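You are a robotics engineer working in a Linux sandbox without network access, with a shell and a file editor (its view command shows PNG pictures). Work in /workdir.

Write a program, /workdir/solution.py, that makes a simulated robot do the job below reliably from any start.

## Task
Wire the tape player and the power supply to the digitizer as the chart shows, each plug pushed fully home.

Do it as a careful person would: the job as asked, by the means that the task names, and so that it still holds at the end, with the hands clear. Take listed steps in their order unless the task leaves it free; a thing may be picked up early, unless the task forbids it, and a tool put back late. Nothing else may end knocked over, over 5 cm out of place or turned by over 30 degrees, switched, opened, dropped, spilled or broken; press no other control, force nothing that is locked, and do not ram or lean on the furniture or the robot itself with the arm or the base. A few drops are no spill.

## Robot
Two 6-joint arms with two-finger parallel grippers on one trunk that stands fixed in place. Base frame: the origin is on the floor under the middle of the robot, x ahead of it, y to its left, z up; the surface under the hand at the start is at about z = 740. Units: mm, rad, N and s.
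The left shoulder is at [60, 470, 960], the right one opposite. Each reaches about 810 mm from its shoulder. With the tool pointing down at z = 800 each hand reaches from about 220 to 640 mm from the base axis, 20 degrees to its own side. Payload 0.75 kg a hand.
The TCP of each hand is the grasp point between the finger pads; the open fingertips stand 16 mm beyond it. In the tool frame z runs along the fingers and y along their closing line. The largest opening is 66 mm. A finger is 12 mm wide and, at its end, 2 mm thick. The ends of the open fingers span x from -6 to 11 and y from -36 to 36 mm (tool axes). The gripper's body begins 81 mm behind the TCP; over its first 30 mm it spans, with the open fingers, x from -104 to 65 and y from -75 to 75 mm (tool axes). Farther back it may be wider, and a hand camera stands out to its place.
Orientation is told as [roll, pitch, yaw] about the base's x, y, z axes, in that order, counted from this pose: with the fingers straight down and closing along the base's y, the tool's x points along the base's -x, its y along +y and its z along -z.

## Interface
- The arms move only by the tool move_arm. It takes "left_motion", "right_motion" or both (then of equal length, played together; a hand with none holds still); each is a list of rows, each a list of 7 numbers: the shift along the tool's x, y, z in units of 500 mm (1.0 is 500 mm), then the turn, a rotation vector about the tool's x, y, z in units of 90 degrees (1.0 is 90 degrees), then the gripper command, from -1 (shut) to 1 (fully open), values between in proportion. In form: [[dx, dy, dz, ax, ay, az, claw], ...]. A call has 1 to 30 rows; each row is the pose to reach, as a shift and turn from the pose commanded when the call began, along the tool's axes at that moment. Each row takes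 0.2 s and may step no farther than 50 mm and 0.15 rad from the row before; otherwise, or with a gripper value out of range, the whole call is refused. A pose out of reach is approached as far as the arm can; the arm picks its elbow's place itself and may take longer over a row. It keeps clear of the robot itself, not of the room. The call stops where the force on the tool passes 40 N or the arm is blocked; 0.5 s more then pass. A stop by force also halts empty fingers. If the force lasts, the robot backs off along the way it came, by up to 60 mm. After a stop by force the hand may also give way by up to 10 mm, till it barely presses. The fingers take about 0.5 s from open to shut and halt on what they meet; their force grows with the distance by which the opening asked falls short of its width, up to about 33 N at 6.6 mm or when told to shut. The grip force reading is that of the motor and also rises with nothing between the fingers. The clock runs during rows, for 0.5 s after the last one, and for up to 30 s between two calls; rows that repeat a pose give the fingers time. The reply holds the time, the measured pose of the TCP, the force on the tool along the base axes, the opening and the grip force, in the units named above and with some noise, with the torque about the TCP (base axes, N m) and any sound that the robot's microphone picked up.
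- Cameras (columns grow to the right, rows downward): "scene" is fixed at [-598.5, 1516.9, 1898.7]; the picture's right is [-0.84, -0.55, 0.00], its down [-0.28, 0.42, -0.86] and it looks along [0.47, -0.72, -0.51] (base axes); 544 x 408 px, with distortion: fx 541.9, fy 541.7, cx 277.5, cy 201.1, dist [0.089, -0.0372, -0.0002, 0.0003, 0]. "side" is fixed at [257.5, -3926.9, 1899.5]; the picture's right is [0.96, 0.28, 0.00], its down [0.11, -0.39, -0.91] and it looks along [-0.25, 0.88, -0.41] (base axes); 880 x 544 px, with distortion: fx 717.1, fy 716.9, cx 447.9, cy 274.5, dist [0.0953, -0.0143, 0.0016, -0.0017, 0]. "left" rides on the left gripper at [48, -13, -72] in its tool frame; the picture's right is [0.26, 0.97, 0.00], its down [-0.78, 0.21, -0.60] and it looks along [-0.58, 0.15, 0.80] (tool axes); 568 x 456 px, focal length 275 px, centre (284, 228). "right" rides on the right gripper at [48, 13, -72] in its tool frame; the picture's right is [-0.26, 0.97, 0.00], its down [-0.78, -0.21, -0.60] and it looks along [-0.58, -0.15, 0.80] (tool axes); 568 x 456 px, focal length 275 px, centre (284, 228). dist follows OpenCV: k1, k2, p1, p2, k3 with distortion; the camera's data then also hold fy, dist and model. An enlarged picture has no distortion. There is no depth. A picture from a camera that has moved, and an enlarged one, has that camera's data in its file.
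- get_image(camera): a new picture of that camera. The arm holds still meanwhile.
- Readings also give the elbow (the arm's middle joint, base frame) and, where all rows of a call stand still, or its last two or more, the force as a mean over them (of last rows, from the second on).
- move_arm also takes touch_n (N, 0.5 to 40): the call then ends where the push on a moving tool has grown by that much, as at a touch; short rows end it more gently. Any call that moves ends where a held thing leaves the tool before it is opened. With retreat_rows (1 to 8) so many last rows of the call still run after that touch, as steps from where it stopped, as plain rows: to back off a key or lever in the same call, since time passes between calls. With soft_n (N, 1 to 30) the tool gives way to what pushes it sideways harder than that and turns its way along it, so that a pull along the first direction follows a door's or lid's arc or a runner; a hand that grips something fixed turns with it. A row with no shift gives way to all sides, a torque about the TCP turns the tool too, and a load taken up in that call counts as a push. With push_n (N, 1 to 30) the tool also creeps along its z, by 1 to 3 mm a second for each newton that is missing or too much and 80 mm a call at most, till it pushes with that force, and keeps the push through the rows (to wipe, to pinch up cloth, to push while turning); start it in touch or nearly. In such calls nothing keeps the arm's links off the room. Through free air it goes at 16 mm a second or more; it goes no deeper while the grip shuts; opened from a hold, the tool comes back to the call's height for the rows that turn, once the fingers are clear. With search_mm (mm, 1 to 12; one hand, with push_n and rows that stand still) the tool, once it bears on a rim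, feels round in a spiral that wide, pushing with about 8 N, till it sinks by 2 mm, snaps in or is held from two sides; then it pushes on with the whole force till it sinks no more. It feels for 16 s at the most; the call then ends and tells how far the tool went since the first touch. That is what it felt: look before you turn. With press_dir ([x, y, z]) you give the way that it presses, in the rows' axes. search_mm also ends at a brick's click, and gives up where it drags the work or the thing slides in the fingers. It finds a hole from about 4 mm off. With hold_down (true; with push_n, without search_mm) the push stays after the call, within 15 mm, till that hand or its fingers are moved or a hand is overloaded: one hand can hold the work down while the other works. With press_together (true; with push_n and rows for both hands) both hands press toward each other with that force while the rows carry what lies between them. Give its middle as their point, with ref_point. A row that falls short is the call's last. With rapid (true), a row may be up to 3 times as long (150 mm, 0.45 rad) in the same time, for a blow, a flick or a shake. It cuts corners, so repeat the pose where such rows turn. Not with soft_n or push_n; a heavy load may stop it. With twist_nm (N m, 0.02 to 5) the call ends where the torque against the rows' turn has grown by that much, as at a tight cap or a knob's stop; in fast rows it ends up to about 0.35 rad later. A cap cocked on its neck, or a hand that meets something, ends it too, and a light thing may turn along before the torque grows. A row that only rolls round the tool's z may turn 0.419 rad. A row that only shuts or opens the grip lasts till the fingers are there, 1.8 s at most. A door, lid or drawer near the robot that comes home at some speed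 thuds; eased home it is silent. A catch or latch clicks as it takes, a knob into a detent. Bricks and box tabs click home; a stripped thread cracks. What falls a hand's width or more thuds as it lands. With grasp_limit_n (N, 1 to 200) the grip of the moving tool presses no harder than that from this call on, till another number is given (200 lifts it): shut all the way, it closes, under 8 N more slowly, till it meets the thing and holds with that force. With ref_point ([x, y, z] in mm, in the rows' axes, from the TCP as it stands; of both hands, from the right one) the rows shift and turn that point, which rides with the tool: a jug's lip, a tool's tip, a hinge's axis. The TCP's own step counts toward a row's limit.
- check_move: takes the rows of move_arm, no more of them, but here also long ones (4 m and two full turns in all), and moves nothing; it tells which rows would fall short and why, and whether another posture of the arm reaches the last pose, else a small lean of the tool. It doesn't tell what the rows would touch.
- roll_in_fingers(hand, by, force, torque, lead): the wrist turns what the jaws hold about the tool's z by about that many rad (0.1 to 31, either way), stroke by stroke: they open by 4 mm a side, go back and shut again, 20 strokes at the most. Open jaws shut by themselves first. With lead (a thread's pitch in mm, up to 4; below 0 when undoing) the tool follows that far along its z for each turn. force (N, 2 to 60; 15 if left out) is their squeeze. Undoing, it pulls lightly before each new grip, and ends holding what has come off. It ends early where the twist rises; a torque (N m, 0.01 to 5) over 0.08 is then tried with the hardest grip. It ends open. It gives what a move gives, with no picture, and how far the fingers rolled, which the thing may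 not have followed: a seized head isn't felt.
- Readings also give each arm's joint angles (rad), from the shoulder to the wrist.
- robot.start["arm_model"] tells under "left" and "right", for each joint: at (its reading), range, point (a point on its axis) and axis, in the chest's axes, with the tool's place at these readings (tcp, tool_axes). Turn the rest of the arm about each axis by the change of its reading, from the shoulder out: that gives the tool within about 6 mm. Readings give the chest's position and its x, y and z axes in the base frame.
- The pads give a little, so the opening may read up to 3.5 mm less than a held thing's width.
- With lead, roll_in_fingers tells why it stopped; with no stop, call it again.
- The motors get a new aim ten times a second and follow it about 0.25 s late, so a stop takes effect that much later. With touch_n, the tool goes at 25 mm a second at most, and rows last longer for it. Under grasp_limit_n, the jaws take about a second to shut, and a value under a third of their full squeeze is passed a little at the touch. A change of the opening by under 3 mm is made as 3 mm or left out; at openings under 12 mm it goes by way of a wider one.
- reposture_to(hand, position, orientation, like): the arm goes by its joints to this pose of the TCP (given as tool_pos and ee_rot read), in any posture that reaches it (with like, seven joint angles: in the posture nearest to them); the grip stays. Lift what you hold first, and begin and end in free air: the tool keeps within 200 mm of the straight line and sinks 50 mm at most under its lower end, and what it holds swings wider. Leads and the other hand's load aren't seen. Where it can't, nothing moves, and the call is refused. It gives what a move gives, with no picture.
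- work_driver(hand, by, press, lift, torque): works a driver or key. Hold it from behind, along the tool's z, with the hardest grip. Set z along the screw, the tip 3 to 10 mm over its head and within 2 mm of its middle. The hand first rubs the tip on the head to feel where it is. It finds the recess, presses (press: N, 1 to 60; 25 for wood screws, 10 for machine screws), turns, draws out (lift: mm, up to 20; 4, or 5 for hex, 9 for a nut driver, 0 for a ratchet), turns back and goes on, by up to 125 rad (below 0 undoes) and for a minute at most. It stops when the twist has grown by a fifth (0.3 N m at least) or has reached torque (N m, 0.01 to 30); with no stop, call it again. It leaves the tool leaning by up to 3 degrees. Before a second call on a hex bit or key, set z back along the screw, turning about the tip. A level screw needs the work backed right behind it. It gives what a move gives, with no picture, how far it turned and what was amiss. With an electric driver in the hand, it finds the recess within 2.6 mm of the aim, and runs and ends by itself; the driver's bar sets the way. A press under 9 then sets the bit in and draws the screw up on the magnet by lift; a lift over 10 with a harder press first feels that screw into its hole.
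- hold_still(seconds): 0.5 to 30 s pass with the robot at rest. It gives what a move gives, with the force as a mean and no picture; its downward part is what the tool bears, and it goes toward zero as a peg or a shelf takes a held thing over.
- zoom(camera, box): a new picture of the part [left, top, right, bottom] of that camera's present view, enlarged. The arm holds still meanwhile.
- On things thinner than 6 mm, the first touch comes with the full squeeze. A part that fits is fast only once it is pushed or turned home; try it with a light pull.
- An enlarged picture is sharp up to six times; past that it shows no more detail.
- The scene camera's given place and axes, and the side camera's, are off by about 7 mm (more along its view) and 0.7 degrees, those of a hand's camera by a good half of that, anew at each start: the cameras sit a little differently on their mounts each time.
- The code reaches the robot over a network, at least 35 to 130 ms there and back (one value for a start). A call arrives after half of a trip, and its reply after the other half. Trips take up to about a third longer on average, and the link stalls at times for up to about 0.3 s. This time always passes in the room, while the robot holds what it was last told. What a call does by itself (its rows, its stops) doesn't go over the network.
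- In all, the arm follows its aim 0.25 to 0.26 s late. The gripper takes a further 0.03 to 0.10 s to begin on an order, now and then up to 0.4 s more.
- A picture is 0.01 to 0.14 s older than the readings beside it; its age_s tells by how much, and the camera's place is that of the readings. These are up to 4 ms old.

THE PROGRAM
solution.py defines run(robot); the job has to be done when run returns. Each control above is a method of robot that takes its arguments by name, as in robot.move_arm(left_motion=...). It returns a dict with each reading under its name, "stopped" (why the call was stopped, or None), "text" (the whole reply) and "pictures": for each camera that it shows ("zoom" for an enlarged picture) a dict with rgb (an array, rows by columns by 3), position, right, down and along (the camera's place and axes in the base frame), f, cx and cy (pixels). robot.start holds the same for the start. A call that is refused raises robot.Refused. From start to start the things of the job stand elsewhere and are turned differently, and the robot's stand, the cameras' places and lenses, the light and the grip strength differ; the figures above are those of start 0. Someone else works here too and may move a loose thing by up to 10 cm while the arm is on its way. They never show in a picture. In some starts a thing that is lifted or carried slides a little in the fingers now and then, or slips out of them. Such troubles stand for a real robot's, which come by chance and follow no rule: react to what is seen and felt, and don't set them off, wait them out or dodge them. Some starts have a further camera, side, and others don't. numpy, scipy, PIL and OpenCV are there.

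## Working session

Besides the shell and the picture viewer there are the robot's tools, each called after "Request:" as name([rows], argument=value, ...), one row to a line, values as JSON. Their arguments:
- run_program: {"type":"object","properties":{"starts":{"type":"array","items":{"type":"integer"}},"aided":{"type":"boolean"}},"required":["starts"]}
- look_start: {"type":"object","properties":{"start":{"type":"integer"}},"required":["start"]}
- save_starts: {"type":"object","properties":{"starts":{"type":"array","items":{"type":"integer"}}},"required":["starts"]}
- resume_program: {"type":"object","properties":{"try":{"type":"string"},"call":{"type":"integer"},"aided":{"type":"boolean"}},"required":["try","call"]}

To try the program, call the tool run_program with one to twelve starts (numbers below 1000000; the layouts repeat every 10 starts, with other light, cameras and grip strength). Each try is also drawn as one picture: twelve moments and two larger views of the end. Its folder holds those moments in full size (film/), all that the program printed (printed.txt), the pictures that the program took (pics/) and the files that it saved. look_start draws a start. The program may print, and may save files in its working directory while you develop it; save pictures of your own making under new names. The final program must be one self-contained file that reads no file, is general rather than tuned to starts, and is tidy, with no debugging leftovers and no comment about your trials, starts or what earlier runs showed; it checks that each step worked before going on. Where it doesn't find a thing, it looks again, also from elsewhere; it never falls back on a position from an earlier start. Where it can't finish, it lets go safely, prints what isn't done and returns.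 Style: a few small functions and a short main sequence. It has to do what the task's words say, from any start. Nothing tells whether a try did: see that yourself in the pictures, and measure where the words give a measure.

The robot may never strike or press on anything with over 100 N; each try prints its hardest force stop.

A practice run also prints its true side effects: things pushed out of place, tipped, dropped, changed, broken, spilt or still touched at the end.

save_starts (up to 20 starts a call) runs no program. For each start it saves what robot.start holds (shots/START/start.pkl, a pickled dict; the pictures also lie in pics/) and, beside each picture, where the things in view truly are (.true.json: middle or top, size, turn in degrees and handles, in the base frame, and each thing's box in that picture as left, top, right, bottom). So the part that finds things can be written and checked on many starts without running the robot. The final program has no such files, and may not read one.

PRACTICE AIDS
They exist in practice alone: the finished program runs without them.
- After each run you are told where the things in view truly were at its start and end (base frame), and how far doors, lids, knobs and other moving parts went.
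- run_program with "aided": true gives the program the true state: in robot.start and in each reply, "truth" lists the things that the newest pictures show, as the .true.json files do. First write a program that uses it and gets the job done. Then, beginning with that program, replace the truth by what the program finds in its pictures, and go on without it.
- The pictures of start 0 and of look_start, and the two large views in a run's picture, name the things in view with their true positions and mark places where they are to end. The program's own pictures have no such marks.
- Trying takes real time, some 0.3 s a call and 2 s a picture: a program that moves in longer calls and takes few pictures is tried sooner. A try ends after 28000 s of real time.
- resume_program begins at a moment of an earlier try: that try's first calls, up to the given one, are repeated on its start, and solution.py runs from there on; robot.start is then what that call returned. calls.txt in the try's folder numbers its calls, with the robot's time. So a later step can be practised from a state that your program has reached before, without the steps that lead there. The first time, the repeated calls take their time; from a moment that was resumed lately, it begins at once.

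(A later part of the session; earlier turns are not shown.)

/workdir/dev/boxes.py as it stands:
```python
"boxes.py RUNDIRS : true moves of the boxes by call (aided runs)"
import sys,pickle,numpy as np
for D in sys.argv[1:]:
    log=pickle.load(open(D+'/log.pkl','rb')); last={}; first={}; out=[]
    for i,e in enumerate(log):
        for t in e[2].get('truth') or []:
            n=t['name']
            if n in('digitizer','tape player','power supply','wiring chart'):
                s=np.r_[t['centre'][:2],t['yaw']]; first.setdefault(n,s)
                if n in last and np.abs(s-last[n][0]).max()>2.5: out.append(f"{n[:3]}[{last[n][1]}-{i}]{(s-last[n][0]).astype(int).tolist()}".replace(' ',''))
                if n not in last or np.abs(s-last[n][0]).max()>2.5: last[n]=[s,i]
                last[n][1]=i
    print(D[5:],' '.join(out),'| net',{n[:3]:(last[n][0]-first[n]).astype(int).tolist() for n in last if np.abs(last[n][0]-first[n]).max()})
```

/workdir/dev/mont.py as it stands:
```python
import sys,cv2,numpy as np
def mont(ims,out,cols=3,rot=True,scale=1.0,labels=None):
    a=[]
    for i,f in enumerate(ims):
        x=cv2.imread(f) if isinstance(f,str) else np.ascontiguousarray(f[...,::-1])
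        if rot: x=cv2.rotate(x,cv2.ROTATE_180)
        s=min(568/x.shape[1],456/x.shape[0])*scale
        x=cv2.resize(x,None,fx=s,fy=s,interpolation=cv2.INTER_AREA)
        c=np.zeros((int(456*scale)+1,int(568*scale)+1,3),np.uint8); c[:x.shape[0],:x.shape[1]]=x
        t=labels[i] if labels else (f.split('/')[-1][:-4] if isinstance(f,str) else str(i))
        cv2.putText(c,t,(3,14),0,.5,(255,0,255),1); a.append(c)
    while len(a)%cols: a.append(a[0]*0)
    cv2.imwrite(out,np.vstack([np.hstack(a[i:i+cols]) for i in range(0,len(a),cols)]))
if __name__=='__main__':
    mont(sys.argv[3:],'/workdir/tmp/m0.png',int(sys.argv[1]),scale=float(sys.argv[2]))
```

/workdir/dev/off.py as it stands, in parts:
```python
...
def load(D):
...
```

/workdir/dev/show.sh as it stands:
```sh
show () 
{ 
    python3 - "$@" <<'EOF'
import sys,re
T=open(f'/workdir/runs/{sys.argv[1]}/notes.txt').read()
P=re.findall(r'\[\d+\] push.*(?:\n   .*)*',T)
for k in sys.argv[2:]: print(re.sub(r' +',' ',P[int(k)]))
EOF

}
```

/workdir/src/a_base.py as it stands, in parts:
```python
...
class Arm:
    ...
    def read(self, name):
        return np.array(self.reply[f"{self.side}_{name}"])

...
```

```bash
cd /workdir && cat tmp/t17.py tmp/t28.py; cat dev/off.py; python3 - <<'E'
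import pickle,numpy as np
L=pickle.load(open('tmp/layouts.pkl','rb'))
print(type(L), len(L))
print(L[0] if isinstance(L,list) else list(L.items())[0])
E
```

```text
exec(open('/workdir/dev/off.py').read())
L=pickle.load(open('/workdir/tmp/layouts.pkl','rb'))
log=pickle.load(open('/workdir/runs/008_start0/log.pkl','rb'))
for s,T in L.items():
    cell=Cell(types.SimpleNamespace(start=log[0][2])); t0=time.time()
    for b in cell.boxes:
        t=[t for t in T if t['name']==b.name][0]; b.frame=level((*t['centre'][:2],740),(t['yaw']+90)*DEG)@pose((-b.depth/2,0,0))
    out=''
    for box,colour in [(cell.digitizer,c) for c in cell.digitizer.jacks]+[(cell.supply,'black')]:
        box.filled={colour}; out+=f' | {box.name[0]}{colour[0]}'
        for arm,w in grips_in_jack(cell,box,colour).items():
            o=way_to_steady(cell,arm,w.q,box,colour); h=cell.other(arm)
            out+=f' {arm.side[0]}{w.cost:.0f}:'+('-' if not o else '(%d,%d)'%tuple(carry(inv(box.frame)@h.tool_at(o[1]),FINGERTIP)[:2].round()))
        box.filled=set()
    print(s,out,round(time.time()-t0),flush=True)
exec(open('/workdir/dev/off.py').read())
for D in sorted(glob.glob('/workdir/runs/034_*')):
    log=pickle.load(open(D+'/log.pkl','rb'))
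    for m in re.finditer(r'\[(\d+)\] steady (\w+)',open(D+'/notes.txt').read()):
        i=int(m[1]); cell,_=at(D,i,log); h=cell.arms[m[2]=='right']; f,b,l=limbs(h,h.joints(),0); T=h.tool()
        box=min((cell.digitizer,cell.supply),key=lambda x:x.distance(f).min()); box.filled=set()
        print(D[-2:],i,m[2][0],box.name[:3],carry(inv(box.frame)@T,FINGERTIP).round(),'pitch %.0f'%np.degrees(np.arccos(-T[2,2])),'tape %.0f %.0f'%(cell.player.distance(f).min(),cell.player.distance(b).min()),'own %.0f %.0f'%(box.distance(f).min(),box.distance(b).min()),'q2 %.2f'%h.joints()[2],h.read('force'))
"offline helpers: load the program and logged views"
import glob,pickle,sys,types,os,time
sys.path.insert(0,'/workdir/dev')
exec('\n'.join(open(f).read() for f in sorted(glob.glob('/workdir/src/*.py'))))
from mont import mont
def note(*a,**k):
    if VERB: print(*a)
VERB=False
def pic(o):
    p=dict(list(o['pictures'].values())[0])
    if p['rgb'].ndim<3: p['rgb']=np.ascontiguousarray(cv2.imdecode(p['rgb'],1)[...,::-1])
    return p
np.set_printoptions(precision=2,suppress=True,linewidth=200)
def load(D):
    D=D if '/' in D else glob.glob(f'/workdir/runs/{D}_*')[0]
    log=pickle.load(open(D+'/log.pkl','rb')); rob=types.SimpleNamespace(start=log[0][2])
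    arms=[Arm(rob,s) for s in ('left','right')]; V=[]
    for i,(n,k,o,*rest) in enumerate(log[1:]):
        if 'left_tool_pos' in o:
            for a in arms: a.reply=o
        if n in('get_image','zoom') and k['camera'] in ('left','right'):
            a=arms[k['camera']=='right']; v=View(a,pic(o)); v.i=i+1; v.truth=o.get('truth'); v.zoom=n=='zoom'; v.tag=rest; V.append(v)
    return log,arms,V
def draw(v,fits=(),mask=True,s=2):
    im=cv2.resize(v.rgb,None,fx=s,fy=s,interpolation=cv2.INTER_CUBIC)
    if mask: cv2.drawContours(im,cv2.findContours(cv2.resize(v.clear,None,fx=s,fy=s),cv2.RETR_LIST,cv2.CHAIN_APPROX_NONE)[0],-1,(0,255,255),1)
    for f in fits:
        if not f.count: continue
        for p,g in zip(v.pixels(carry(f.relative,f.points)),f.good): cv2.circle(im,tuple(np.round((p+.5)*s*4-2).astype(int)),6,(0,255,0) if g else (255,0,255),-1,cv2.LINE_AA,2)
    return im
import json,re
def restore(log,arms,i=-1):
    st=log[i][3]; boxes=make_boxes()
    for a,(o,m,_) in zip(arms,st['arms']): a.offset,a.mount,a.stand=o,m,st.get('stand',np.eye(4))
    for b,f in zip(boxes,st['boxes']): b.frame=f
    return st['table'],boxes
def all_truth(log):
    T=[]
    for e in log:
        for t in e[2].get('truth') or []:
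            if not any(u['name']==t['name'] and np.linalg.norm(np.subtract(u['centre'],t['centre']))<3 for u in T): T.append(t)
    return T

def at(D,i,log=None):
    "cell as it was at call i, and the view of that call"
    log=log or pickle.load(open(D+'/log.pkl','rb')); cell=Cell(types.SimpleNamespace(start=log[0][2])); st=log[i][3]
    for a,(o,m,aim) in zip(cell.arms,st['arms']): a.offset,a.mount,a.stand,a.aim=o,m,st['stand'],aim; a.reply=[e[2] for e in log[:i+1] if 'left_tool_pos' in e[2]][-1]
    for b,f,fl in zip(cell.boxes,st['boxes'],st['filled']): b.frame,b.filled=f,set(fl)
    cell.table=st['table']
    for c,f,cr in st['plugs']: cell.plugs.append(Plug(c,f)); cell.plugs[-1].crowded,cell.plugs[-1].covered=cr if isinstance(cr,tuple) else (False,False)
    return cell,(View(cell.arms[log[i][1]['camera']=='right'],pic(log[i][2])) if log[i][0] in('zoom','get_image') else None)
<class 'dict'> 10
(0, [{'name': 'yellow lead', 'centre': [413.0, 141.0, 743.0], 'corners': [[437.0, 330.0, 746.0], [437.0, 330.0, 746.0], [387.0, -47.0, 746.0], [387.0, -47.0, 746.0]], 'top_z': 746.0}, {'name': 'yellow plug', 'centre': [440.0, 354.0, 746.0], 'size': [13.0, 13.0, 52.0], 'yaw': -7.0, 'tilt': 90, 'foot_top_z': [739.0, 754.0]}, {'name': 'yellow plug', 'centre': [384.0, -71.0, 746.0], 'size': [13.0, 13.0, 52.0], 'yaw': 172.0, 'tilt': 90, 'foot_top_z': [739.0, 754.0]}, {'name': 'white lead', 'centre': [366.0, 146.0, 743.0], 'corners': [[390.0, 364.0, 746.0], [390.0, 364.0, 746.0], [334.0, -71.0, 747.0], [334.0, -71.0, 747.0]], 'top_z': 747.0}, {'name': 'white plug', 'centre': [393.0, 388.0, 746.0], 'size': [13.0, 13.0, 52.0], 'yaw': -7.0, 'tilt': 90, 'foot_top_z': [739.0, 754.0]}, {'name': 'white plug', 'centre': [328.0, -94.0, 747.0], 'size': [13.0, 13.0, 52.0], 'yaw': 173.0, 'tilt':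 89, 'foot_top_z': [739.0, 754.0]}, {'name': 'red lead', 'centre': [339.0, 120.0, 743.0], 'corners': [[367.0, -139.0, 746.0], [312.0, 378.0, 746.0], [312.0, 378.0, 746.0], [367.0, -139.0, 746.0]], 'top_z': 746.0, 'box': [659, 168, 669, 195]}, {'name': 'red plug', 'centre': [309.0, 402.0, 746.0], 'size': [13.0, 13.0, 52.0], 'yaw': 11.0, 'tilt': 90, 'foot_top_z': [740.0, 753.0]}, {'name': 'red plug', 'centre': [369.0, -163.0, 746.0], 'size': [13.0, 13.0, 52.0], 'yaw': 12.0, 'tilt': 90, 'foot_top_z': [740.0, 753.0]}, {'name': 'black lead', 'centre': [435.0, -137.0, 743.0], 'corners': [[446.0, -306.0, 746.0], [424.0, 33.0, 746.0], [424.0, 33.0, 746.0], [446.0, -306.0, 746.0]], 'top_z': 746.0}, {'name': 'black plug', 'centre': [423.0, 55.0, 746.0], 'size': [13.0, 13.0, 48.0], 'yaw': -179.0, 'tilt': 90, 'foot_top_z': [740.0, 753.0]}, {'name': 'black plug', 'centre': [447.0, -328.0, 746.0], 'size': [13.0, 13.0, 48.0], 'yaw': 174.0, 'tilt': 90, 'foot_top_z': [740.0, 753.0]}, {'name': 'digitizer', 'centre': [559.0, -66.0, 777.0], 'size': [240.0, 140.0, 75.0], 'yaw': -88.0, 'tilt': 0, 'foot_top_z': [740.0, 815.0], 'box': [692, 174, 726, 201]}, {'name': 'power supply', 'centre': [576.0, -305.0, 777.0], 'size': [110.0, 140.0, 75.0], 'yaw': -106.0, 'tilt': 0, 'foot_top_z': [740.0, 815.0], 'box': [695, 191, 733, 215]}, {'name': 'tape player', 'centre': [619.0, 282.0, 785.0], 'size': [360.0, 250.0, 90.0], 'yaw': -83.0, 'tilt': 0, 'foot_top_z': [740.0, 830.0], 'box': [64, 249, 352, 468]}, {'name': 'wiring chart', 'centre': [776.0, -153.0, 882.0], 'size': [420.0, 162.0, 284.0], 'yaw': -89.0, 'tilt': 0, 'foot_top_z': [740.0, 1024.0]}])
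```

```bash
cd /workdir && python3 - <<'E'
import pickle,numpy as np
L=pickle.load(open('tmp/layouts.pkl','rb'))
for s,T in L.items():
    o=str(s)
    for n in ('tape player','digitizer','power supply','wiring chart'):
        t=[t for t in T if t['name']==n][0]
        o+=f"  {n[:4]} {t['centre'][:2]} {t['yaw']+90:.0f}"
    t=[t for t in T if t['name']=='digitizer'][0]; y=np.radians(t['yaw']+90); c=np.array(t['centre'][:2])
    R=np.array([[np.cos(y),-np.sin(y)],[np.sin(y),np.cos(y)]])
    p=c+R@[-60,110]; q=c+R@[-60,-110]
    o+=f"   Lreach {np.linalg.norm(np.r_[p,815]-[60,470,960]):.0f} Rreach {np.linalg.norm(np.r_[q,815]-[60,-470,960]):.0f}"
    print(o)
E
time python3 tmp/t17.py; python3 tmp/t28.py
```

```text
0  tape [619.0, 282.0] 7  digi [559.0, -66.0] 2  powe [576.0, -305.0] -16  wiri [776.0, -153.0] 1   Lreach 627 Rreach 550
1  tape [614.0, 219.0] -1  digi [563.0, -119.0] -4  powe [514.0, -343.0] -28  wiri [793.0, -204.0] 1   Lreach 671 Rreach 520
2  tape [760.0, -11.0] -40  digi [477.0, -202.0] -40  powe [351.0, -370.0] -42  wiri [544.0, -487.0] -45   Lreach 720 Rreach 401
3  tape [792.0, 26.0] -37  digi [496.0, -163.0] -40  powe [326.0, -291.0] -53  wiri [531.0, -434.0] -50   Lreach 703 Rreach 437
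4  tape [753.0, -41.0] -44  digi [459.0, -216.0] -41  powe [286.0, -383.0] -59  wiri [508.0, -461.0] -51   Lreach 721 Rreach 380
5  tape [741.0, 35.0] -45  digi [502.0, -199.0] -48  powe [382.0, -387.0] -61  wiri [651.0, -392.0] -44   Lreach 747 Rreach 427
6  tape [624.0, 257.0] 2  digi [605.0, -76.0] 8  powe [554.0, -305.0] -25  wiri [827.0, -228.0] 0   Lreach 664 Rreach 590
7  tape [659.0, 260.0] -3  digi [600.0, -69.0] 2  powe [583.0, -289.0] -1  wiri [839.0, -192.0] 5   Lreach 659 Rreach 582
8  tape [771.0, -120.0] -49  digi [492.0, -325.0] -51  powe [349.0, -464.0] -44  wiri [573.0, -569.0] -44   Lreach 844 Rreach 362
9  tape [632.0, 264.0] -1  digi [595.0, -70.0] 0  powe [544.0, -271.0] 1  wiri [825.0, -193.0] -10   Lreach 657 Rreach 575
0  | dy r0:- l0:(55,-51) | dw l1:(55,-102) r0:- | dr l1:(55,-51) r0:(55,102) | db l6:(55,-102) r0:(25,51) | pb r1:- 7
1  | dy l0:(55,0) r0:- | dw l1:(55,-51) r0:- | dr l4:(55,-51) r0:(25,102) | db r0:(25,51) | pb r1:- 5
2  | dy l1:(55,0) r0:- | dw l1:(55,0) r0:- | dr l1:(55,-51) r0:(25,102) | db l4:(55,-102) r0:(25,51) | pb r0:- 6
3  | dy l1:(55,0) r1:- | dw l1:(55,-51) r0:- | dr l1:(55,-51) r0:(25,102) | db l1:(55,-51) r0:(25,51) | pb l3:(55,0) r0:- 8
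4  | dy l1:(55,0) r0:- | dw l1:(55,0) r0:- | dr l2:(55,-51) r0:(25,102) | db l5:(55,-102) r0:(25,51) | pb r1:- 6
5  | dy l2:(55,51) r1:- | dw l1:(55,0) r0:- | dr l2:(55,-51) r0:- | db l3:(55,-102) r0:- | pb r0:- 5
6  | dy l1:(55,0) r0:- | dw l2:(55,-51) r0:(55,102) | dr l4:(55,-51) r0:(25,102) | db r0:(25,51) | pb r0:- 5
7  | dy r0:- l0:(55,0) | dw l1:(25,-51) r0:- | dr l3:(55,-51) r0:(25,102) | db r0:(25,51) | pb r1:- 5
8  | dy r0:- | dw r0:- | dr r0:- | db r0:- | pb r1:- 0
9  | dy r0:- l0:(55,0) | dw l1:(55,0) r0:- | dr l2:(55,-51) r0:(25,102) | db r0:(25,51) | pb r1:- 5
20 117 r dig [ 56. -51.  79.] pitch 20 tape 205 200 own 1 58 q2 1.13 [ 2.2  2.8 23.3]
20 167 l dig [28. 50. 79.] pitch 35 tape 58 19 own -1 43 q2 0.96 [ 0.   0.7 25.1]
20 218 l dig [ 56. 100.  78.] pitch 50 tape 7 0 own -1 63 q2 1.33 [ 5.9 -4.3 21.7]
20 305 l dig [55. 53. 78.] pitch 50 tape 25 2 own -1 30 q2 1.11 [ 12.8 -10.7  21.5]
21 125 l dig [28. 51. 78.] pitch 50 tape 27 1 own -1 32 q2 0.88 [ 7.8 -5.9 24. ]
21 171 l dig [ 27. 101.  80.] pitch 51 tape 5 -1 own 1 70 q2 1.17 [ 3.  -0.3 26.9]
21 254 r dig [57. -2. 76.] pitch 20 tape 176 168 own -1 56 q2 0.95 [-0.3  0.5 24.3]
21 302 l dig [ 23. 103.  77.] pitch 35 tape 37 22 own -1 72 q2 0.71 [ 4.1 -3.9 23.8]
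21 374 l dig [ 56. 101.  79.] pitch 51 tape 22 -2 own -1 48 q2 0.89 [ 8.4 -8.3 22.9]
21 401 l dig [ 57. 101.  79.] pitch 51 tape 22 -2 own -1 48 q2 0.89 [ 14.6 -13.4  22.1]
21 496 r dig [58. 52. 78.] pitch 21 tape 120 105 own -0 57 q2 0.74 [-6.5 -4.2 19.7]
22 155 r dig [56. 53. 80.] pitch 36 tape 93 130 own -0 33 q2 1.69 [ 2.2  1.7 28.7]
22 219 r dig [57. 55. 82.] pitch 51 tape 92 141 own 0 8 q2 1.84 [ 0.7  0.1 21.8]
22 284 l dig [ 27. 102.  80.] pitch 66 tape 28 51 own -0 59 q2 0.97 [-1.8  0.  22.1]
22 339 l dig [28. 50. 80.] pitch 66 tape 55 24 own -0 23 q2 0.87 [ 14.6 -18.4  18. ]
23 123 r dig [ 26. -96.  83.] pitch 52 tape 244 284 own 2 55 q2 2.30 [ 0.2  1.1 23.6]
23 227 r dig [ 56. -49.  79.] pitch 20 tape 195 193 own 1 59 q2 1.82 [ 3.4  3.7 30.9]
23 287 l dig [ 26. 102.  80.] pitch 65 tape 49 53 own -0 59 q2 1.06 [ 6.9 -6.1 18.1]
23 378 r dig [58. 57. 83.] pitch 51 tape 89 141 own 1 9 q2 1.64 [-2.6 -0.9 24.2]
23 492 r dig [56.  1. 79.] pitch 20 tape 145 160 own 1 59 q2 1.57 [ 4.4  2.2 27.5]
23 579 r pow [53.  8. 83.] pitch 52 tape 345 382 own 1 16 q2 2.65 [-1.8 -0.9 24.1]
23 1577 r pow [54.  7. 83.] pitch 52 tape 344 384 own 1 17 q2 2.64 [ 0.   1.4 24.7]
24 120 r dig [55. 54. 81.] pitch 36 tape 95 128 own 1 35 q2 1.82 [ 4.2  0.9 28.2]
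24 156 r dig [55.  1. 79.] pitch 21 tape 148 163 own 1 58 q2 1.90 [-0.6 -0.2 29. ]
24 231 r dig [25.  5. 83.] pitch 52 tape 146 183 own 2 8 q2 2.18 [-0.2 -1.4 22.9]
24 327 r dig [26.  5. 83.] pitch 52 tape 145 183 own 2 8 q2 2.18 [ 3.8  1.5 22. ]
24 437 l dig [ 27. 101.  81.] pitch 65 tape 41 61 own 0 60 q2 0.95 [ 5.8 -5.1 21.1]
24 484 l dig [26. 51. 81.] pitch 65 tape 73 35 own 0 22 q2 0.86 [-2.6  1.4 23.3]
25 147 r dig [54. 51. 77.] pitch 20 tape 99 116 own -1 57 q2 1.34 [ 6.2  2.7 29.5]
25 231 r dig [56.  0. 77.] pitch 20 tape 150 159 own -1 57 q2 1.61 [ 1.5  1.2 26.8]
25 307 r dig [54.  7. 81.] pitch 51 tape 145 185 own -0 6 q2 1.96 [-3.5 -0.3 25.2]
25 521 r dig [ 56. -52.  77.] pitch 20 tape 203 197 own -1 57 q2 1.87 [ 3.1  0.6 30.2]
25 606 r dig [  54. -104.   77.] pitch 20 tape 254 237 own -1 75 q2 2.08 [ 2.9  1.1 27.7]
25 637 r dig [  54. -106.   77.] pitch 19 tape 256 237 own -1 76 q2 2.07 [ 2.2  2.1 28.5]
25 668 r dig [  53. -108.   77.] pitch 20 tape 258 238 own -1 76 q2 2.08 [ 1.3 -0.2 37.4]
26 128 r dig [57.  0. 78.] pitch 35 tape 151 161 own -0 30 q2 1.05 [ 8.8  5.6 25.3]
26 194 l dig [ 57. 103.  78.] pitch 35 tape 18 15 own -1 73 q2 0.80 [ 9.2 -6.8 26.7]
26 245 l dig [26. 49. 78.] pitch 36 tape 58 21 own -0 47 q2 0.77 [ 10.3 -10.8  28.1]
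26 330 l dig [ 26. 101.  80.] pitch 36 tape 25 18 own 0 75 q2 0.98 [ 8.7 -6.2 24.3]
27 134 l dig [25. 51. 77.] pitch 35 tape 58 25 own -1 49 q2 0.92 [11.4 -9.9 24.1]
27 174 r dig [25. -1. 80.] pitch 35 tape 154 183 own 2 41 q2 1.14 [ 3.3  1.3 27.4]
27 216 l dig [ 56. 102.  80.] pitch 50 tape 6 0 own 0 64 q2 1.16 [ 3.4 -2.  25.7]
27 277 l dig [29. 50. 78.] pitch 50 tape 38 2 own -2 32 q2 0.81 [ 3.6 -3.8 22.8]
29 101 l dig [24. 50. 77.] pitch 35 tape 61 24 own -1 46 q2 0.97 [ 6.3 -6.9 25.7]
29 170 r dig [27. -1. 78.] pitch 35 tape 153 183 own -1 38 q2 1.17 [ 4.1  1.7 26. ]
29 227 l dig [ 56. 102.  77.] pitch 35 tape 18 14 own -2 68 q2 0.91 [ 3.3 -2.8 22.7]
29 269 l dig [27. 48. 78.] pitch 51 tape 28 1 own -1 30 q2 1.07 [ 5.8 -6.2 23.2]
real	0m53.428s
user	0m52.615s
sys	0m0.149s
```

```bash
cd /workdir && source dev/show.sh; show 038_start36 4; show 038_start31 5; python3 dev/boxes.py runs/034_* runs/037_* | sed 's/.*| net//' | tr '\n' ';'; echo; for d in runs/034_* runs/037_*; do python3 dev/nn.py $d | grep "JOB black.*supply" | cut -c1-330; done
```

```text
[407] push 3.59 1.2 9.96 True 
 F4.0 [0. 0.] d4.4 e[0.1 0.1] R10 
 F4.0 [0. 0.] d4.7 e[0.1 0.3] R10 SEEN [ 5. -0.3 -1.2] ang [0.2 0.7] box [ 0. -0. -0.1] 
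 F4.0 [0. 0.] d5.3 e[0.1 0.2] R10 
 F6.0 [0. 0.] d5.6 e[-0.1 0.2] R13 
 F8.0 [0. 0.] d6.1 e[ 0.1 -0. ] R12 SEEN [ 5.9 -0.4 -1.1] ang [-0.2 0.3] box [-0. -0.1 -0.1] 
 F8.0 [0. 0.] d6.8 e[ 0.1 -0.2] R11 SEEN [ 5.9 -0.3 -1. ] ang [-0.1 -0.1] box [ 0.6 -0.2 -0.2] 
 F8.0 [0. 0.] d6.2 e[-0.4 0.6] R14 
 F8.0 [-0.1 0.3] d6.6 e[-0.4 0.3] R11 
 F9.2 [-0.2 0.3] d6.7 e[-0.6 -0.1] R12 SEEN [ 6.8 -0.2 -0.9] ang [0.2 0.1] box [ 0.5 0.3 -0.3] 
 F9.2 [-0.2 0.3] d6.9 e[-0.1 0.6] R14 
 F10.4 [-0.2 0.6] d7.1 e[0.2 0.2] R15 
 F11.6 [-0.2 0.6] d8.3 e[0.8 0.8] R17 SEEN [ 7.5 -0.3 -0.8] ang [-0.3 0.9] box [ 1.5 -0.5 -0.1] 
 F11.6 [-0.2 0.7] d9.2 e[-1. -0.2] R10 SEEN [ 7.8 -0.2 -0.6] ang [0.5 1.6] box [ 2.9 0.6 -0.4] 
 F9.6 [-0.2 1.2] d8.2 e[1.2 1.4] R16 
 F9.6 [0.7 2.3] d9.0 e[ 0.2 -0.1] R12 SEEN [ 8.2 -0.3 -0.8] ang [0.1 1.6] box [ 3.8 0.5 -0.5] 
 F9.6 [0.7 2.7] d9.0 e[-0.3 -0.2] R10 SEEN [ 8.2 -0.3 -1. ] ang [0.4 1.6] box [ 4.5 0.9 -0.7] 
 F9.6 [0.7 3.1] d12.1 e[1. 0.4] R12 SEEN [ 8.5 -0.3 -1. ] ang [-0.4 2.4] box [ 8.3 -0.2 -0.3] 
 F7.6 [0.7 3.9] d10.0 e[-0.7 0.5] R4 SEEN [ 8.4 -0.3 -1. ] ang [0.4 2.2] box [ 9.8 0.6 -0.6] 
 F5.6 [0.7 4.7] d9.3 e[-0.8 -0.1] R11 SEEN [ 8.1 -0.7 -2.8] ang [0.5 2.7] box [11.2 1.8 -1. ] 
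 F3.6 [0.7 5.6] d9.2 e[-0.8 -0.6] R9 SEEN [ 9.1 -0.4 -1.4] ang [0.2 2.9] box [11.4 2.3 -1.2] 
 F3.6 [0.7 6.6] d10.2 e[-0.9 -0.7] R7 SEEN [ 9.1 -0.4 -1.5] ang [0.6 3.1] box [12.6 3.2 -1.8] 
 F1.6 [0.7 7.7] d9.6 e[-0.3 0.2] R5 
 F1.6 [0.7 7.7] d9.7 e[-0.3 -0.3] R3 
 F3.6 [0.7 7.7] d9.9 e[-0.8 -0.2] R6 SEEN [ 8.9 -0.3 -1.5] ang [0.6 2.1] box [13.4 4.1 -2.3] 
 F3.6 [0.7 8.4] d10.3 e[-0.7 -1.3] R10 SEEN [10. -0.3 0.3] ang [0.1 2.3] box [13.8 4.8 -2.4]
[449] push 11.71 1.24 11.75 True 
 F4.0 [0. 0.] d3.9 e[ 0.2 -0.1] R6 
 F4.0 [0. 0.] d4.2 e[0.1 0. ] R7 
 F6.0 [0. 0.] d5.4 e[ 0.2 -0.1] R11 SEEN [ 5.3 -0.2 -0. ] ang [-0.1 -0. ] box [ 0. -0.1 -0. ] 
 F6.0 [0. 0.] d6.4 e[-0.2 0.1] R8 SEEN [ 6.6 -0.5 -0.7] ang [-0.5 -0.6] box [ 0.1 -0. 0. ] 
 F6.0 [0. 0.] d7.0 e[-0.3 -0.2] R6 
 F6.0 [0. 0.] d7.0 e[-0.1 -0.2] R8 
 F8.0 [0. 0.] d7.4 e[-0.3 -0.1] R15 SEEN [ 6.9 -0.4 -0.8] ang [-0.5 -1.5] box [-0. 0.1 0.1] 
 F8.0 [ 0. -0.4] d7.2 e[-0.2 -0.6] R12 
 F8.0 [ 0. -0.7] d7.3 e[-0.2 -0.5] R12 
 F9.2 [ 0. -0.9] d7.4 e[-0.2 -0.5] R14 
 F10.5 [ 0. -1.1] d7.7 e[-0.2 -0.6] R16 SEEN [ 7.4 -0.4 -0.8] ang [-0.7 -1.5] box [0.1 0.1 0.1] 
 F10.5 [-0. -1.6] d7.7 e[-0.3 -0.7] R14 
 F10.5 [-0. -1.9] d7.9 e[-0.2 -0.7] R15 
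 F10.5 [-0. -2.3] d7.9 e[-0.2 -0.5] R17 
 F11.7 [-0. -2.5] d8.8 e[ 0.1 -0.6] R13 SEEN [ 8.1 -0.2 -1. ] ang [-0.4 -1.8] box [ 0.8 -0.4 0.2] 
 F11.7 [-0. -3.] d11.0 e[-0.2 -0.5] R14 SEEN [11.8 -0.6 -1.2] ang [-0.1 -1.5] box [0.2 0. 0.1]
 {'dig': [3, 0, 0]}; {'dig': [48, -20, 6]}; {'dig': [3, -1, 1]}; {'dig': [3, -1, 0], 'pow': [5, -3, -2]}; {'dig': [-8, -2, 4]}; {}; {'dig': [3, 0, 1]}; {'dig': [23, -10, 5]}; {'dig': [79, -60, 42], 'wir': [72, -75, 7]}; {'dig': [3, 1, 2]}; {'dig': [24, 11, 12]}; {'dig': [52, 20, 28], 'pow': [9, -7, 2], 'wir': [17, 2, -3]}; {'dig': [119, -199, -13], 'wir': [44, -107, -8]}; {'pow': [8, -9, 0], 'dig': [110, -116, -8], 'wir': [34, -75, -4]}; {'dig': [13, -14, -1]}; {'dig': [146, -125, 26], 'pow': [2, -3, -1], 'wir': [119, -60, 13]}; {'dig': [90, 16, 16], 'wir': [47, 0, -10]}; {'dig': [56, -1, 5], 'tap': [7, 2, 1]}; {'dig': [13, -17, -2]}; {'dig': [29, -8, 1]}; {'dig': [-7, -305, 274], 'pow': [-6, -6, -8], 'wir': [-39, -277, 313]}; {'dig': [7, 4, 4]};
[321] JOB black [ 454 -355 746] right 24 power supply find roll-10 -13.9 -2.5 2.7 4.5 4.9 SNAP p17d2:9.7 10.4 |[361] TROUBLE the yellow lead can't be drawn clear|
[514] JOB black [ 298 -323 745 ] right 24 power supply find roll-10 -11.0 -2.6 3.0 4.6 SNAP p17d2:10.7 10.5
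[586] JOB black [450 -22 745] right 24 power supply find roll0 -13.7 -3.9 3.4 4.5 5.7 SNAP p17d2:10.7 11.0 gap[tap r]0.9 gap[tap w]0.9 gap[tap y]1.0 |[630] gap: box unclear 62 0.63| find gap[dig y]0.5 gap[dig w]0.1 gap[dig r]-0.2 gap[dig b]-0.5 gap[pow b]-0.1
[511] JOB black [ 264 -124 749] right 24 power supply find roll0 -14.1 -2.8(-1,-2) -2.8 1.1(1,1) 1.2 1.8 3.0 4.6 |[545] swap| gap[pow b]-1.5q0.31 gap[pow b]-1.2q0.34 gap[pow b]4.8 |[555] AGAIN black power supply left| gap[pow b]5.4q0.3 gap[pow b]5.0q0.42 gap[pow b]3.8 |[570] descended 3.32 [ 0. -1.2 2.3]| 4.2 4.7(1,-2) STEADYr(6
[687] JOB black [290 -67 749] right 24 power supply find roll0 -14.5 -2.3 -3.1 -3.1 -4.0(0,2) -3.4(0,2) -3.7 1.9 4.3 4.2 5.4 |[741] swap| gap[pow b]-1.4q0.32 gap[pow b]7.0q0.33 gap[pow b]5.5q0.46
[1523] JOB black [ 280 -157 749] right 24 power supply find roll0 -12.7 -3.9 1.6 2.8 4.2 4.9 |[1550] swap| |[1556] gap: box unclear 43 0.41| find(162,0.93,0.6,d=3,1) gap[pow b]5.3 |[1560] AGAIN black power supply left| gap[pow b]4.8 2.8 4.7 STEADYr(5,5,8;F25) p17d2:6.5 6.5 h0.6 -1.3(-2,1) -0.6(-1,1) -2.1(0,4) -3.4 1.7 3.1 4.4 6.
[502] JOB black [ 214 -197 743] right 16 power supply |[507] pick 32.01 -20.0 0.0| |[515] descended 4.93 [ 2.7 -1.4 3.1]| find roll-10 -15.5 -2.1 2.9 4.8 p17d2:7.9(-0,-3) 6.2(-1,-2)<2> -1.6(-1,-2) -2.1(-1,-2) -4.0 2.4 4.2 5.1 SNAP p20d2:10.0 h0.5 9.7(-0,-2)
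[792] JOB black [497 60 756] right 50 power supply |[796] pick 24.0 10.0 0.0| find roll0 -11.4 -3.4 2.7 4.2 5.3 SNAP p17d2:11.1 10.7
[347] JOB black [ 417 -250 743] right 24 power supply find roll0 -11.9 -2.7 2.9 5.1 SNAP p17d2:11.2 10.6
[294] JOB black [ 363 -329 745] right 24 power supply find roll-20 -10.9 -1.6 4.5 5.8 p17d2:10.8 10.4
[1250] JOB black [ 363 -252 746 ] right 42 power supply |[1252] pick 24.0 -10.0 0.0| find roll-10 -9.1 -2.5 4.0 6.1 SNAP p17d2:11.8 10.6
[295] JOB black [ 386 -355 748] right 24 power supply find roll-20 -13.0 -2.8 2.2 4.3 5.3 SNAP p17d2:10.1 10.0
[421] JOB black [ 454 -358 745] right 24 power supply find roll-10 -13.4 -3.4 2.4 3.2 4.9 SNAP p17d1:10.6(-2,-0) 9.6
[462] JOB black [ 273 -333 745] right 24 power supply |[466] pick 24.0 -10.0 0.0| find roll-10 -13.6 -2.7 3.4 5.8 SNAP p15d1:23.2(-4,-1) 11.9<11>
[816] JOB black [426 -40 746] right 24 power supply |[820] TROUBLE the black plug does not lie as it did|
[836] JOB black [ 416 -187 746] right 24 power supply find roll0 -12.2 -3.2 2.5 4.4 4.7 SNAP p17d1:10.5 9.9
[1007] JOB black [ 272 -134 749] right 24 power supply |[1011] pick 39.4 -20.0 0.0| |[1017] descended 4.84 [ 2.2 -1.8 3.1]| find roll0 -16.2<2> -3.0 3.5 4.9 p21d1:22.8 SNAP 11.0(-1,-2)<13>
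[597] JOB black [440 17 743] right 24 power supply find roll-30 -12.8 -1.5 1.5 3.1 3.3 3.9 4.3 SNAP p15d1:8.8 8.8
[1176] JOB black [511 -41 749] right 24 power supply find roll0 -12.3 -3.3 2.6 4.0 3.8 h0.6 5.2 SNAP p17d1:15.0 h0.5 10.0<5>
[600] JOB black [ 364 -331 744] right 24 power supply find roll-20 -14.6<2> -2.6 -3.3 1.7 3.2 4.5 SNAP p17d1:9.9 9.0
[315] JOB black [ 238 -364 746 ] right 16 power supply |[319] pick 24.0 -20.0 0.0| |[325] descended 1.56 [1.1 0.4 0.9]| find roll-10 -12.8 -3.9 3.0 4.0 5.9 SNAP p13d1:11.1 10.8
[426] JOB black [ 385 -382 748] right 24 power supply |[430] TROUBLE the black plug does not lie as it did| |[462] TROUBLE the black lead can't be drawn clear|
[618] JOB black [ 470 -124 751] right 24 power supply |[620] pick 24.0 0.0 -0.22| find roll-10 -12.0<-2> -2.8 2.0 3.2 3.9 4.7 SNAP p15d1:8.9 9.4 gap[tap w]-1.6q0.25 gap[tap w]-1.3q0.34 gap[tap w]-1.6q0.2
[353] JOB black [ 366 -329 745] right 24 power supply find roll-20 -14.3 -3.1 2.5 4.1 5.3 SNAP p15d1:10.3 10.0
```

```bash
cd /workdir && cat > dev/st3.py <<'E'
"st3.py RUNPREFIX: per stroke the state at the first slide and at the end"
import sys,re,glob
num=lambda s:[float(x) for x in re.findall(r'-?\d+\.?\d*(?:e-?\d+)?',s)]
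for d in sorted(glob.glob(f'runs/{sys.argv[1]}_*')):
    T=open(d+'/notes.txt').read(); job=''
    for m in re.finditer(r'\[(\d+)\] (JOB|AGAIN|push|steady)(.*(?:\n   .*)*)',T):
        k,r=m[2],m[3]
        if k in('JOB','AGAIN'): job=f"{r.split()[0][0]}{'t' if 'tape' in r else 's' if 'supply' in r else 'd'}{'L' if 'left' in r else 'R'}"
        elif k=='steady': job+='H'
        else:
            L=r.split('\n'); o=f"{d[-2:]} {job} {'+' if 'True' in L[0] else '-'}"; seen=None; slid=False; mx=0
            for l in L[1:]:
                v=num(l)
                if 'SEEN' in l:
                    seen=v[7:]; mx=max(mx,seen[0])
                    if seen[5]>2 and not slid: slid=True; o+=f" slide F{v[0]:.0f} z{v[2]:.1f} R{v[6]:.0f} d{seen[0]} a{seen[3]},{seen[4]};"
            o+=f" end F{v[0]:.0f} y{v[1]:.1f} z{v[2]:.1f} R{v[6]:.0f} dmax{mx} a{seen[3]},{seen[4]}" if seen else ''
            print(o)
E
python3 dev/st3.py 038
```

```text
28 ydR - slide F10 z0.2 R13 d10.5 a0.9,-1.0; end F11 y0.3 z-0.1 R5 dmax10.5 a2.0,-1.2
28 ydR - slide F8 z0.0 R7 d8.1 a0.7,-0.3; end F9 y1.0 z-0.1 R6 dmax9.2 a2.0,-0.6
28 ydR + slide F10 z0.0 R10 d10.3 a0.6,0.4; end F12 y0.6 z0.1 R12 dmax10.9 a0.7,-0.0
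28 wdR + end F13 y0.3 z-1.0 R14 dmax9.6 a0.3,-0.9
30 ydL - slide F13 z-2.4 R19 d9.2 a0.5,0.8; end F11 y0.8 z-2.2 R-3 dmax11.0 a1.9,-0.3
30 ydL + slide F11 z-4.7 R24 d9.8 a0.8,0.2; end F9 y-0.2 z-4.6 R19 dmax10.7 a0.2,0.6
30 wdR + slide F9 z0.3 R20 d8.3 a0.1,-0.4; end F10 y-0.1 z0.2 R19 dmax9.4 a0.1,-0.2
30 rdR + end F12 y0.0 z-1.2 R3 dmax9.7 a-0.5,-0.7
31 ydR + slide F14 z-0.9 R16 d12.2 a1.0,-0.7; end F12 y0.4 z-1.0 R17 dmax12.2 a1.0,-0.7
31 bdR - slide F12 z0.0 R16 d6.9 a0.0,0.2; end F10 y-0.4 z0.0 R-0 dmax7.8 a-1.8,0.2
31 bdR + slide F11 z-0.3 R14 d8.0 a-0.5,-0.3; end F10 y-0.7 z-4.4 R16 dmax9.6 a-0.7,-0.7
31 wdR + slide F12 z-2.3 R16 d8.8 a0.2,-0.7; end F14 y0.0 z-2.6 R15 dmax10.5 a0.3,0.4
31 rdR + end F13 y0.0 z-1.6 R16 dmax10.0 a0.4,-0.8
31 bsR + end F12 y-0.0 z-3.0 R14 dmax11.8 a-0.1,-1.5
32 ydR - slide F6 z-1.4 R7 d9.6 a0.3,-1.7; end F10 y0.9 z-2.0 R9 dmax10.6 a1.5,-2.4
32 ydR - slide F8 z1.4 R6 d7.8 a2.0,-1.6; end F7 y0.0 z-1.1 R7 dmax9.0 a0.5,-0.8
32 ydR - slide F7 z-0.6 R7 d8.3 a1.1,-1.9; end F8 y1.6 z-2.9 R6 dmax9.3 a0.1,0.5
32 ydR - slide F8 z1.8 R5 d8.5 a1.1,-1.5; end F11 y1.6 z-3.6 R9 dmax8.8 a1.3,-0.5
32 ydR - slide F9 z-2.6 R8 d8.6 a0.5,-1.5; end F13 y-2.8 z-4.5 R10 dmax8.6 a2.0,-0.9
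32 ydR - slide F9 z-0.9 R5 d7.6 a0.7,-0.5; end F5 y1.8 z-5.1 R2 dmax9.2 a0.7,-1.0
32 ydR - slide F6 z-0.4 R1 d8.4 a0.7,-1.2; end F10 y-1.2 z-0.3 R17 dmax9.0 a0.9,-0.9
33 bdL + slide F16 z-0.8 R26 d6.4 a-0.8,-0.8; end F16 y-0.1 z-1.1 R25 dmax7.8 a-0.6,-0.7
33 ydL - slide F14 z-0.9 R27 d8.9 a0.8,-1.8; end F14 y0.4 z-2.6 R18 dmax9.9 a0.6,-0.6
33 ydL - slide F10 z-0.7 R30 d8.5 a0.4,-2.2; end F12 y-0.4 z-3.2 R26 dmax9.7 a0.4,-1.5
34 bdR - slide F7 z0.0 R10 d7.4 a-0.1,-0.2; end F9 y-0.0 z1.2 R4 dmax8.6 a-2.2,1.1
34 bdR - slide F11 z-0.1 R13 d8.5 a-0.6,0.4; end F9 y-0.6 z0.2 R5 dmax8.8 a-2.1,1.3
34 rdR + slide F10 z2.1 R8 d11.9 a-0.8,0.3; end F13 y-0.0 z1.9 R10 dmax11.9 a-0.1,-0.7
35 wdL + end F12 y-0.0 z-0.0 R27 dmax10.4 a-0.2,-0.6
35 rdR + end F13 y0.0 z-1.1 R14 dmax10.6 a-0.1,0.8
36 ydR + slide F12 z-1.3 R19 d9.7 a-0.2,-1.5; end F11 y0.0 z-2.7 R21 dmax10.0 a-0.2,-1.6
36 wdR + end F15 y0.1 z-2.1 R20 dmax11.6 a0.4,-0.4
36 rdR + end F14 y0.0 z0.0 R24 dmax12.4 a0.1,-0.2
36 bdR + end F11 y-0.8 z-1.1 R0 dmax8.1 a-2.0,-1.8
36 bsR + slide F12 z0.7 R10 d7.8 a0.5,1.6; end F4 y0.7 z8.4 R10 dmax10.0 a0.1,2.3
37 bdR + slide F11 z-0.0 R21 d6.8 a-0.2,-1.2; end F11 y0.0 z-0.9 R18 dmax8.2 a0.2,-0.3
37 wdR + end F11 y-0.2 z-2.5 R18 dmax9.4 a-0.1,-1.2
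37 rdR + end F16 y-0.2 z-7.3 R17 dmax9.7 a0.3,0.1
37 ydL + end F12 y-0.1 z-1.3 R18 dmax11.7 a-0.2,-0.7
38 ydR + slide F12 z0.2 R12 d10.0 a1.5,-0.2; end F10 y0.6 z0.2 R10 dmax10.4 a0.5,-0.3
38 bdR - slide F11 z-0.0 R14 d8.6 a-0.5,0.1; end F10 y-1.4 z-0.6 R9 dmax8.8 a-0.3,-1.1
38 bdR - slide F9 z-3.8 R11 d6.5 a-0.1,2.8; end F9 y-0.2 z-1.6 R12 dmax8.2 a-0.6,-1.2
38 bdR + slide F8 z4.7 R9 d8.1 a-1.0,-1.1; end F10 y-0.1 z2.8 R8 dmax9.3 a-2.2,0.4
38 wdR + slide F10 z0.3 R11 d8.9 a1.5,-1.0; end F11 y-0.3 z-1.4 R9 dmax9.4 a0.8,0.4
38 rdR + slide F9 z0.6 R13 d9.6 a-0.2,-1.2; end F9 y0.0 z0.5 R8 dmax12.4 a-0.2,1.0
39 ydL - slide F16 z-4.3 R20 d9.2 a-0.0,0.9; end F14 y-0.6 z-2.0 R4 dmax9.6 a2.5,-0.6
39 ydL - slide F9 z-0.3 R3 d8.8 a0.7,-0.2; end F10 y-0.2 z-0.3 R13 dmax9.6 a0.7,-0.3
39 ydL - slide F10 z0.0 R21 d9.5 a0.4,-1.3; end F13 y-0.4 z-2.8 R16 dmax9.9 a0.2,-0.6
39 ydL - slide F7 z0.0 R25 d8.8 a0.1,0.1; end F9 y-0.2 z-1.1 R25 dmax9.6 a0.6,-1.0
39 ydL - slide F8 z0.1 R-7 d9.3 a0.6,-0.2; end F9 y1.6 z-2.4 R13 dmax9.5 a-0.1,0.4
39 bdR - slide F6 z0.0 R9 d4.9 a-2.1,0.1; end F8 y-1.6 z0.5 R7 dmax7.5 a-1.8,0.2
39 bdR - slide F9 z0.0 R13 d5.5 a-1.2,-0.1; end F9 y-1.1 z-4.9 R18 dmax6.3 a-0.3,-0.9
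39 bdR - slide F10 z0.5 R16 d4.6 a-0.8,0.8; end F8 y-0.3 z-0.4 R14 dmax5.8 a-0.7,1.1
48 bdR + slide F12 z0.6 R16 d3.7 a-0.0,0.3; end F10 y-0.1 z0.6 R9 dmax11.2 a-0.4,0.4
48 ydR - slide F9 z-1.1 R11 d9.0 a0.4,-1.2; end F10 y0.4 z-4.9 R12 dmax9.8 a0.6,-0.1
48 ydR - slide F9 z-3.2 R11 d8.5 a0.3,-0.1; end F8 y0.3 z-3.2 R5 dmax9.8 a0.9,-1.1
48 ydR - slide F10 z-4.4 R12 d8.5 a1.2,-1.4; end F10 y1.1 z-5.5 R12 dmax9.5 a0.1,-0.1
48 ydR - slide F8 z1.4 R10 d8.4 a0.3,-2.2; end F8 y0.1 z-3.6 R11 dmax9.9 a1.0,-0.9
48 ydR + slide F10 z0.0 R11 d9.3 a1.5,-1.5; end F10 y0.8 z-2.5 R6 dmax10.0 a0.7,-0.8
```

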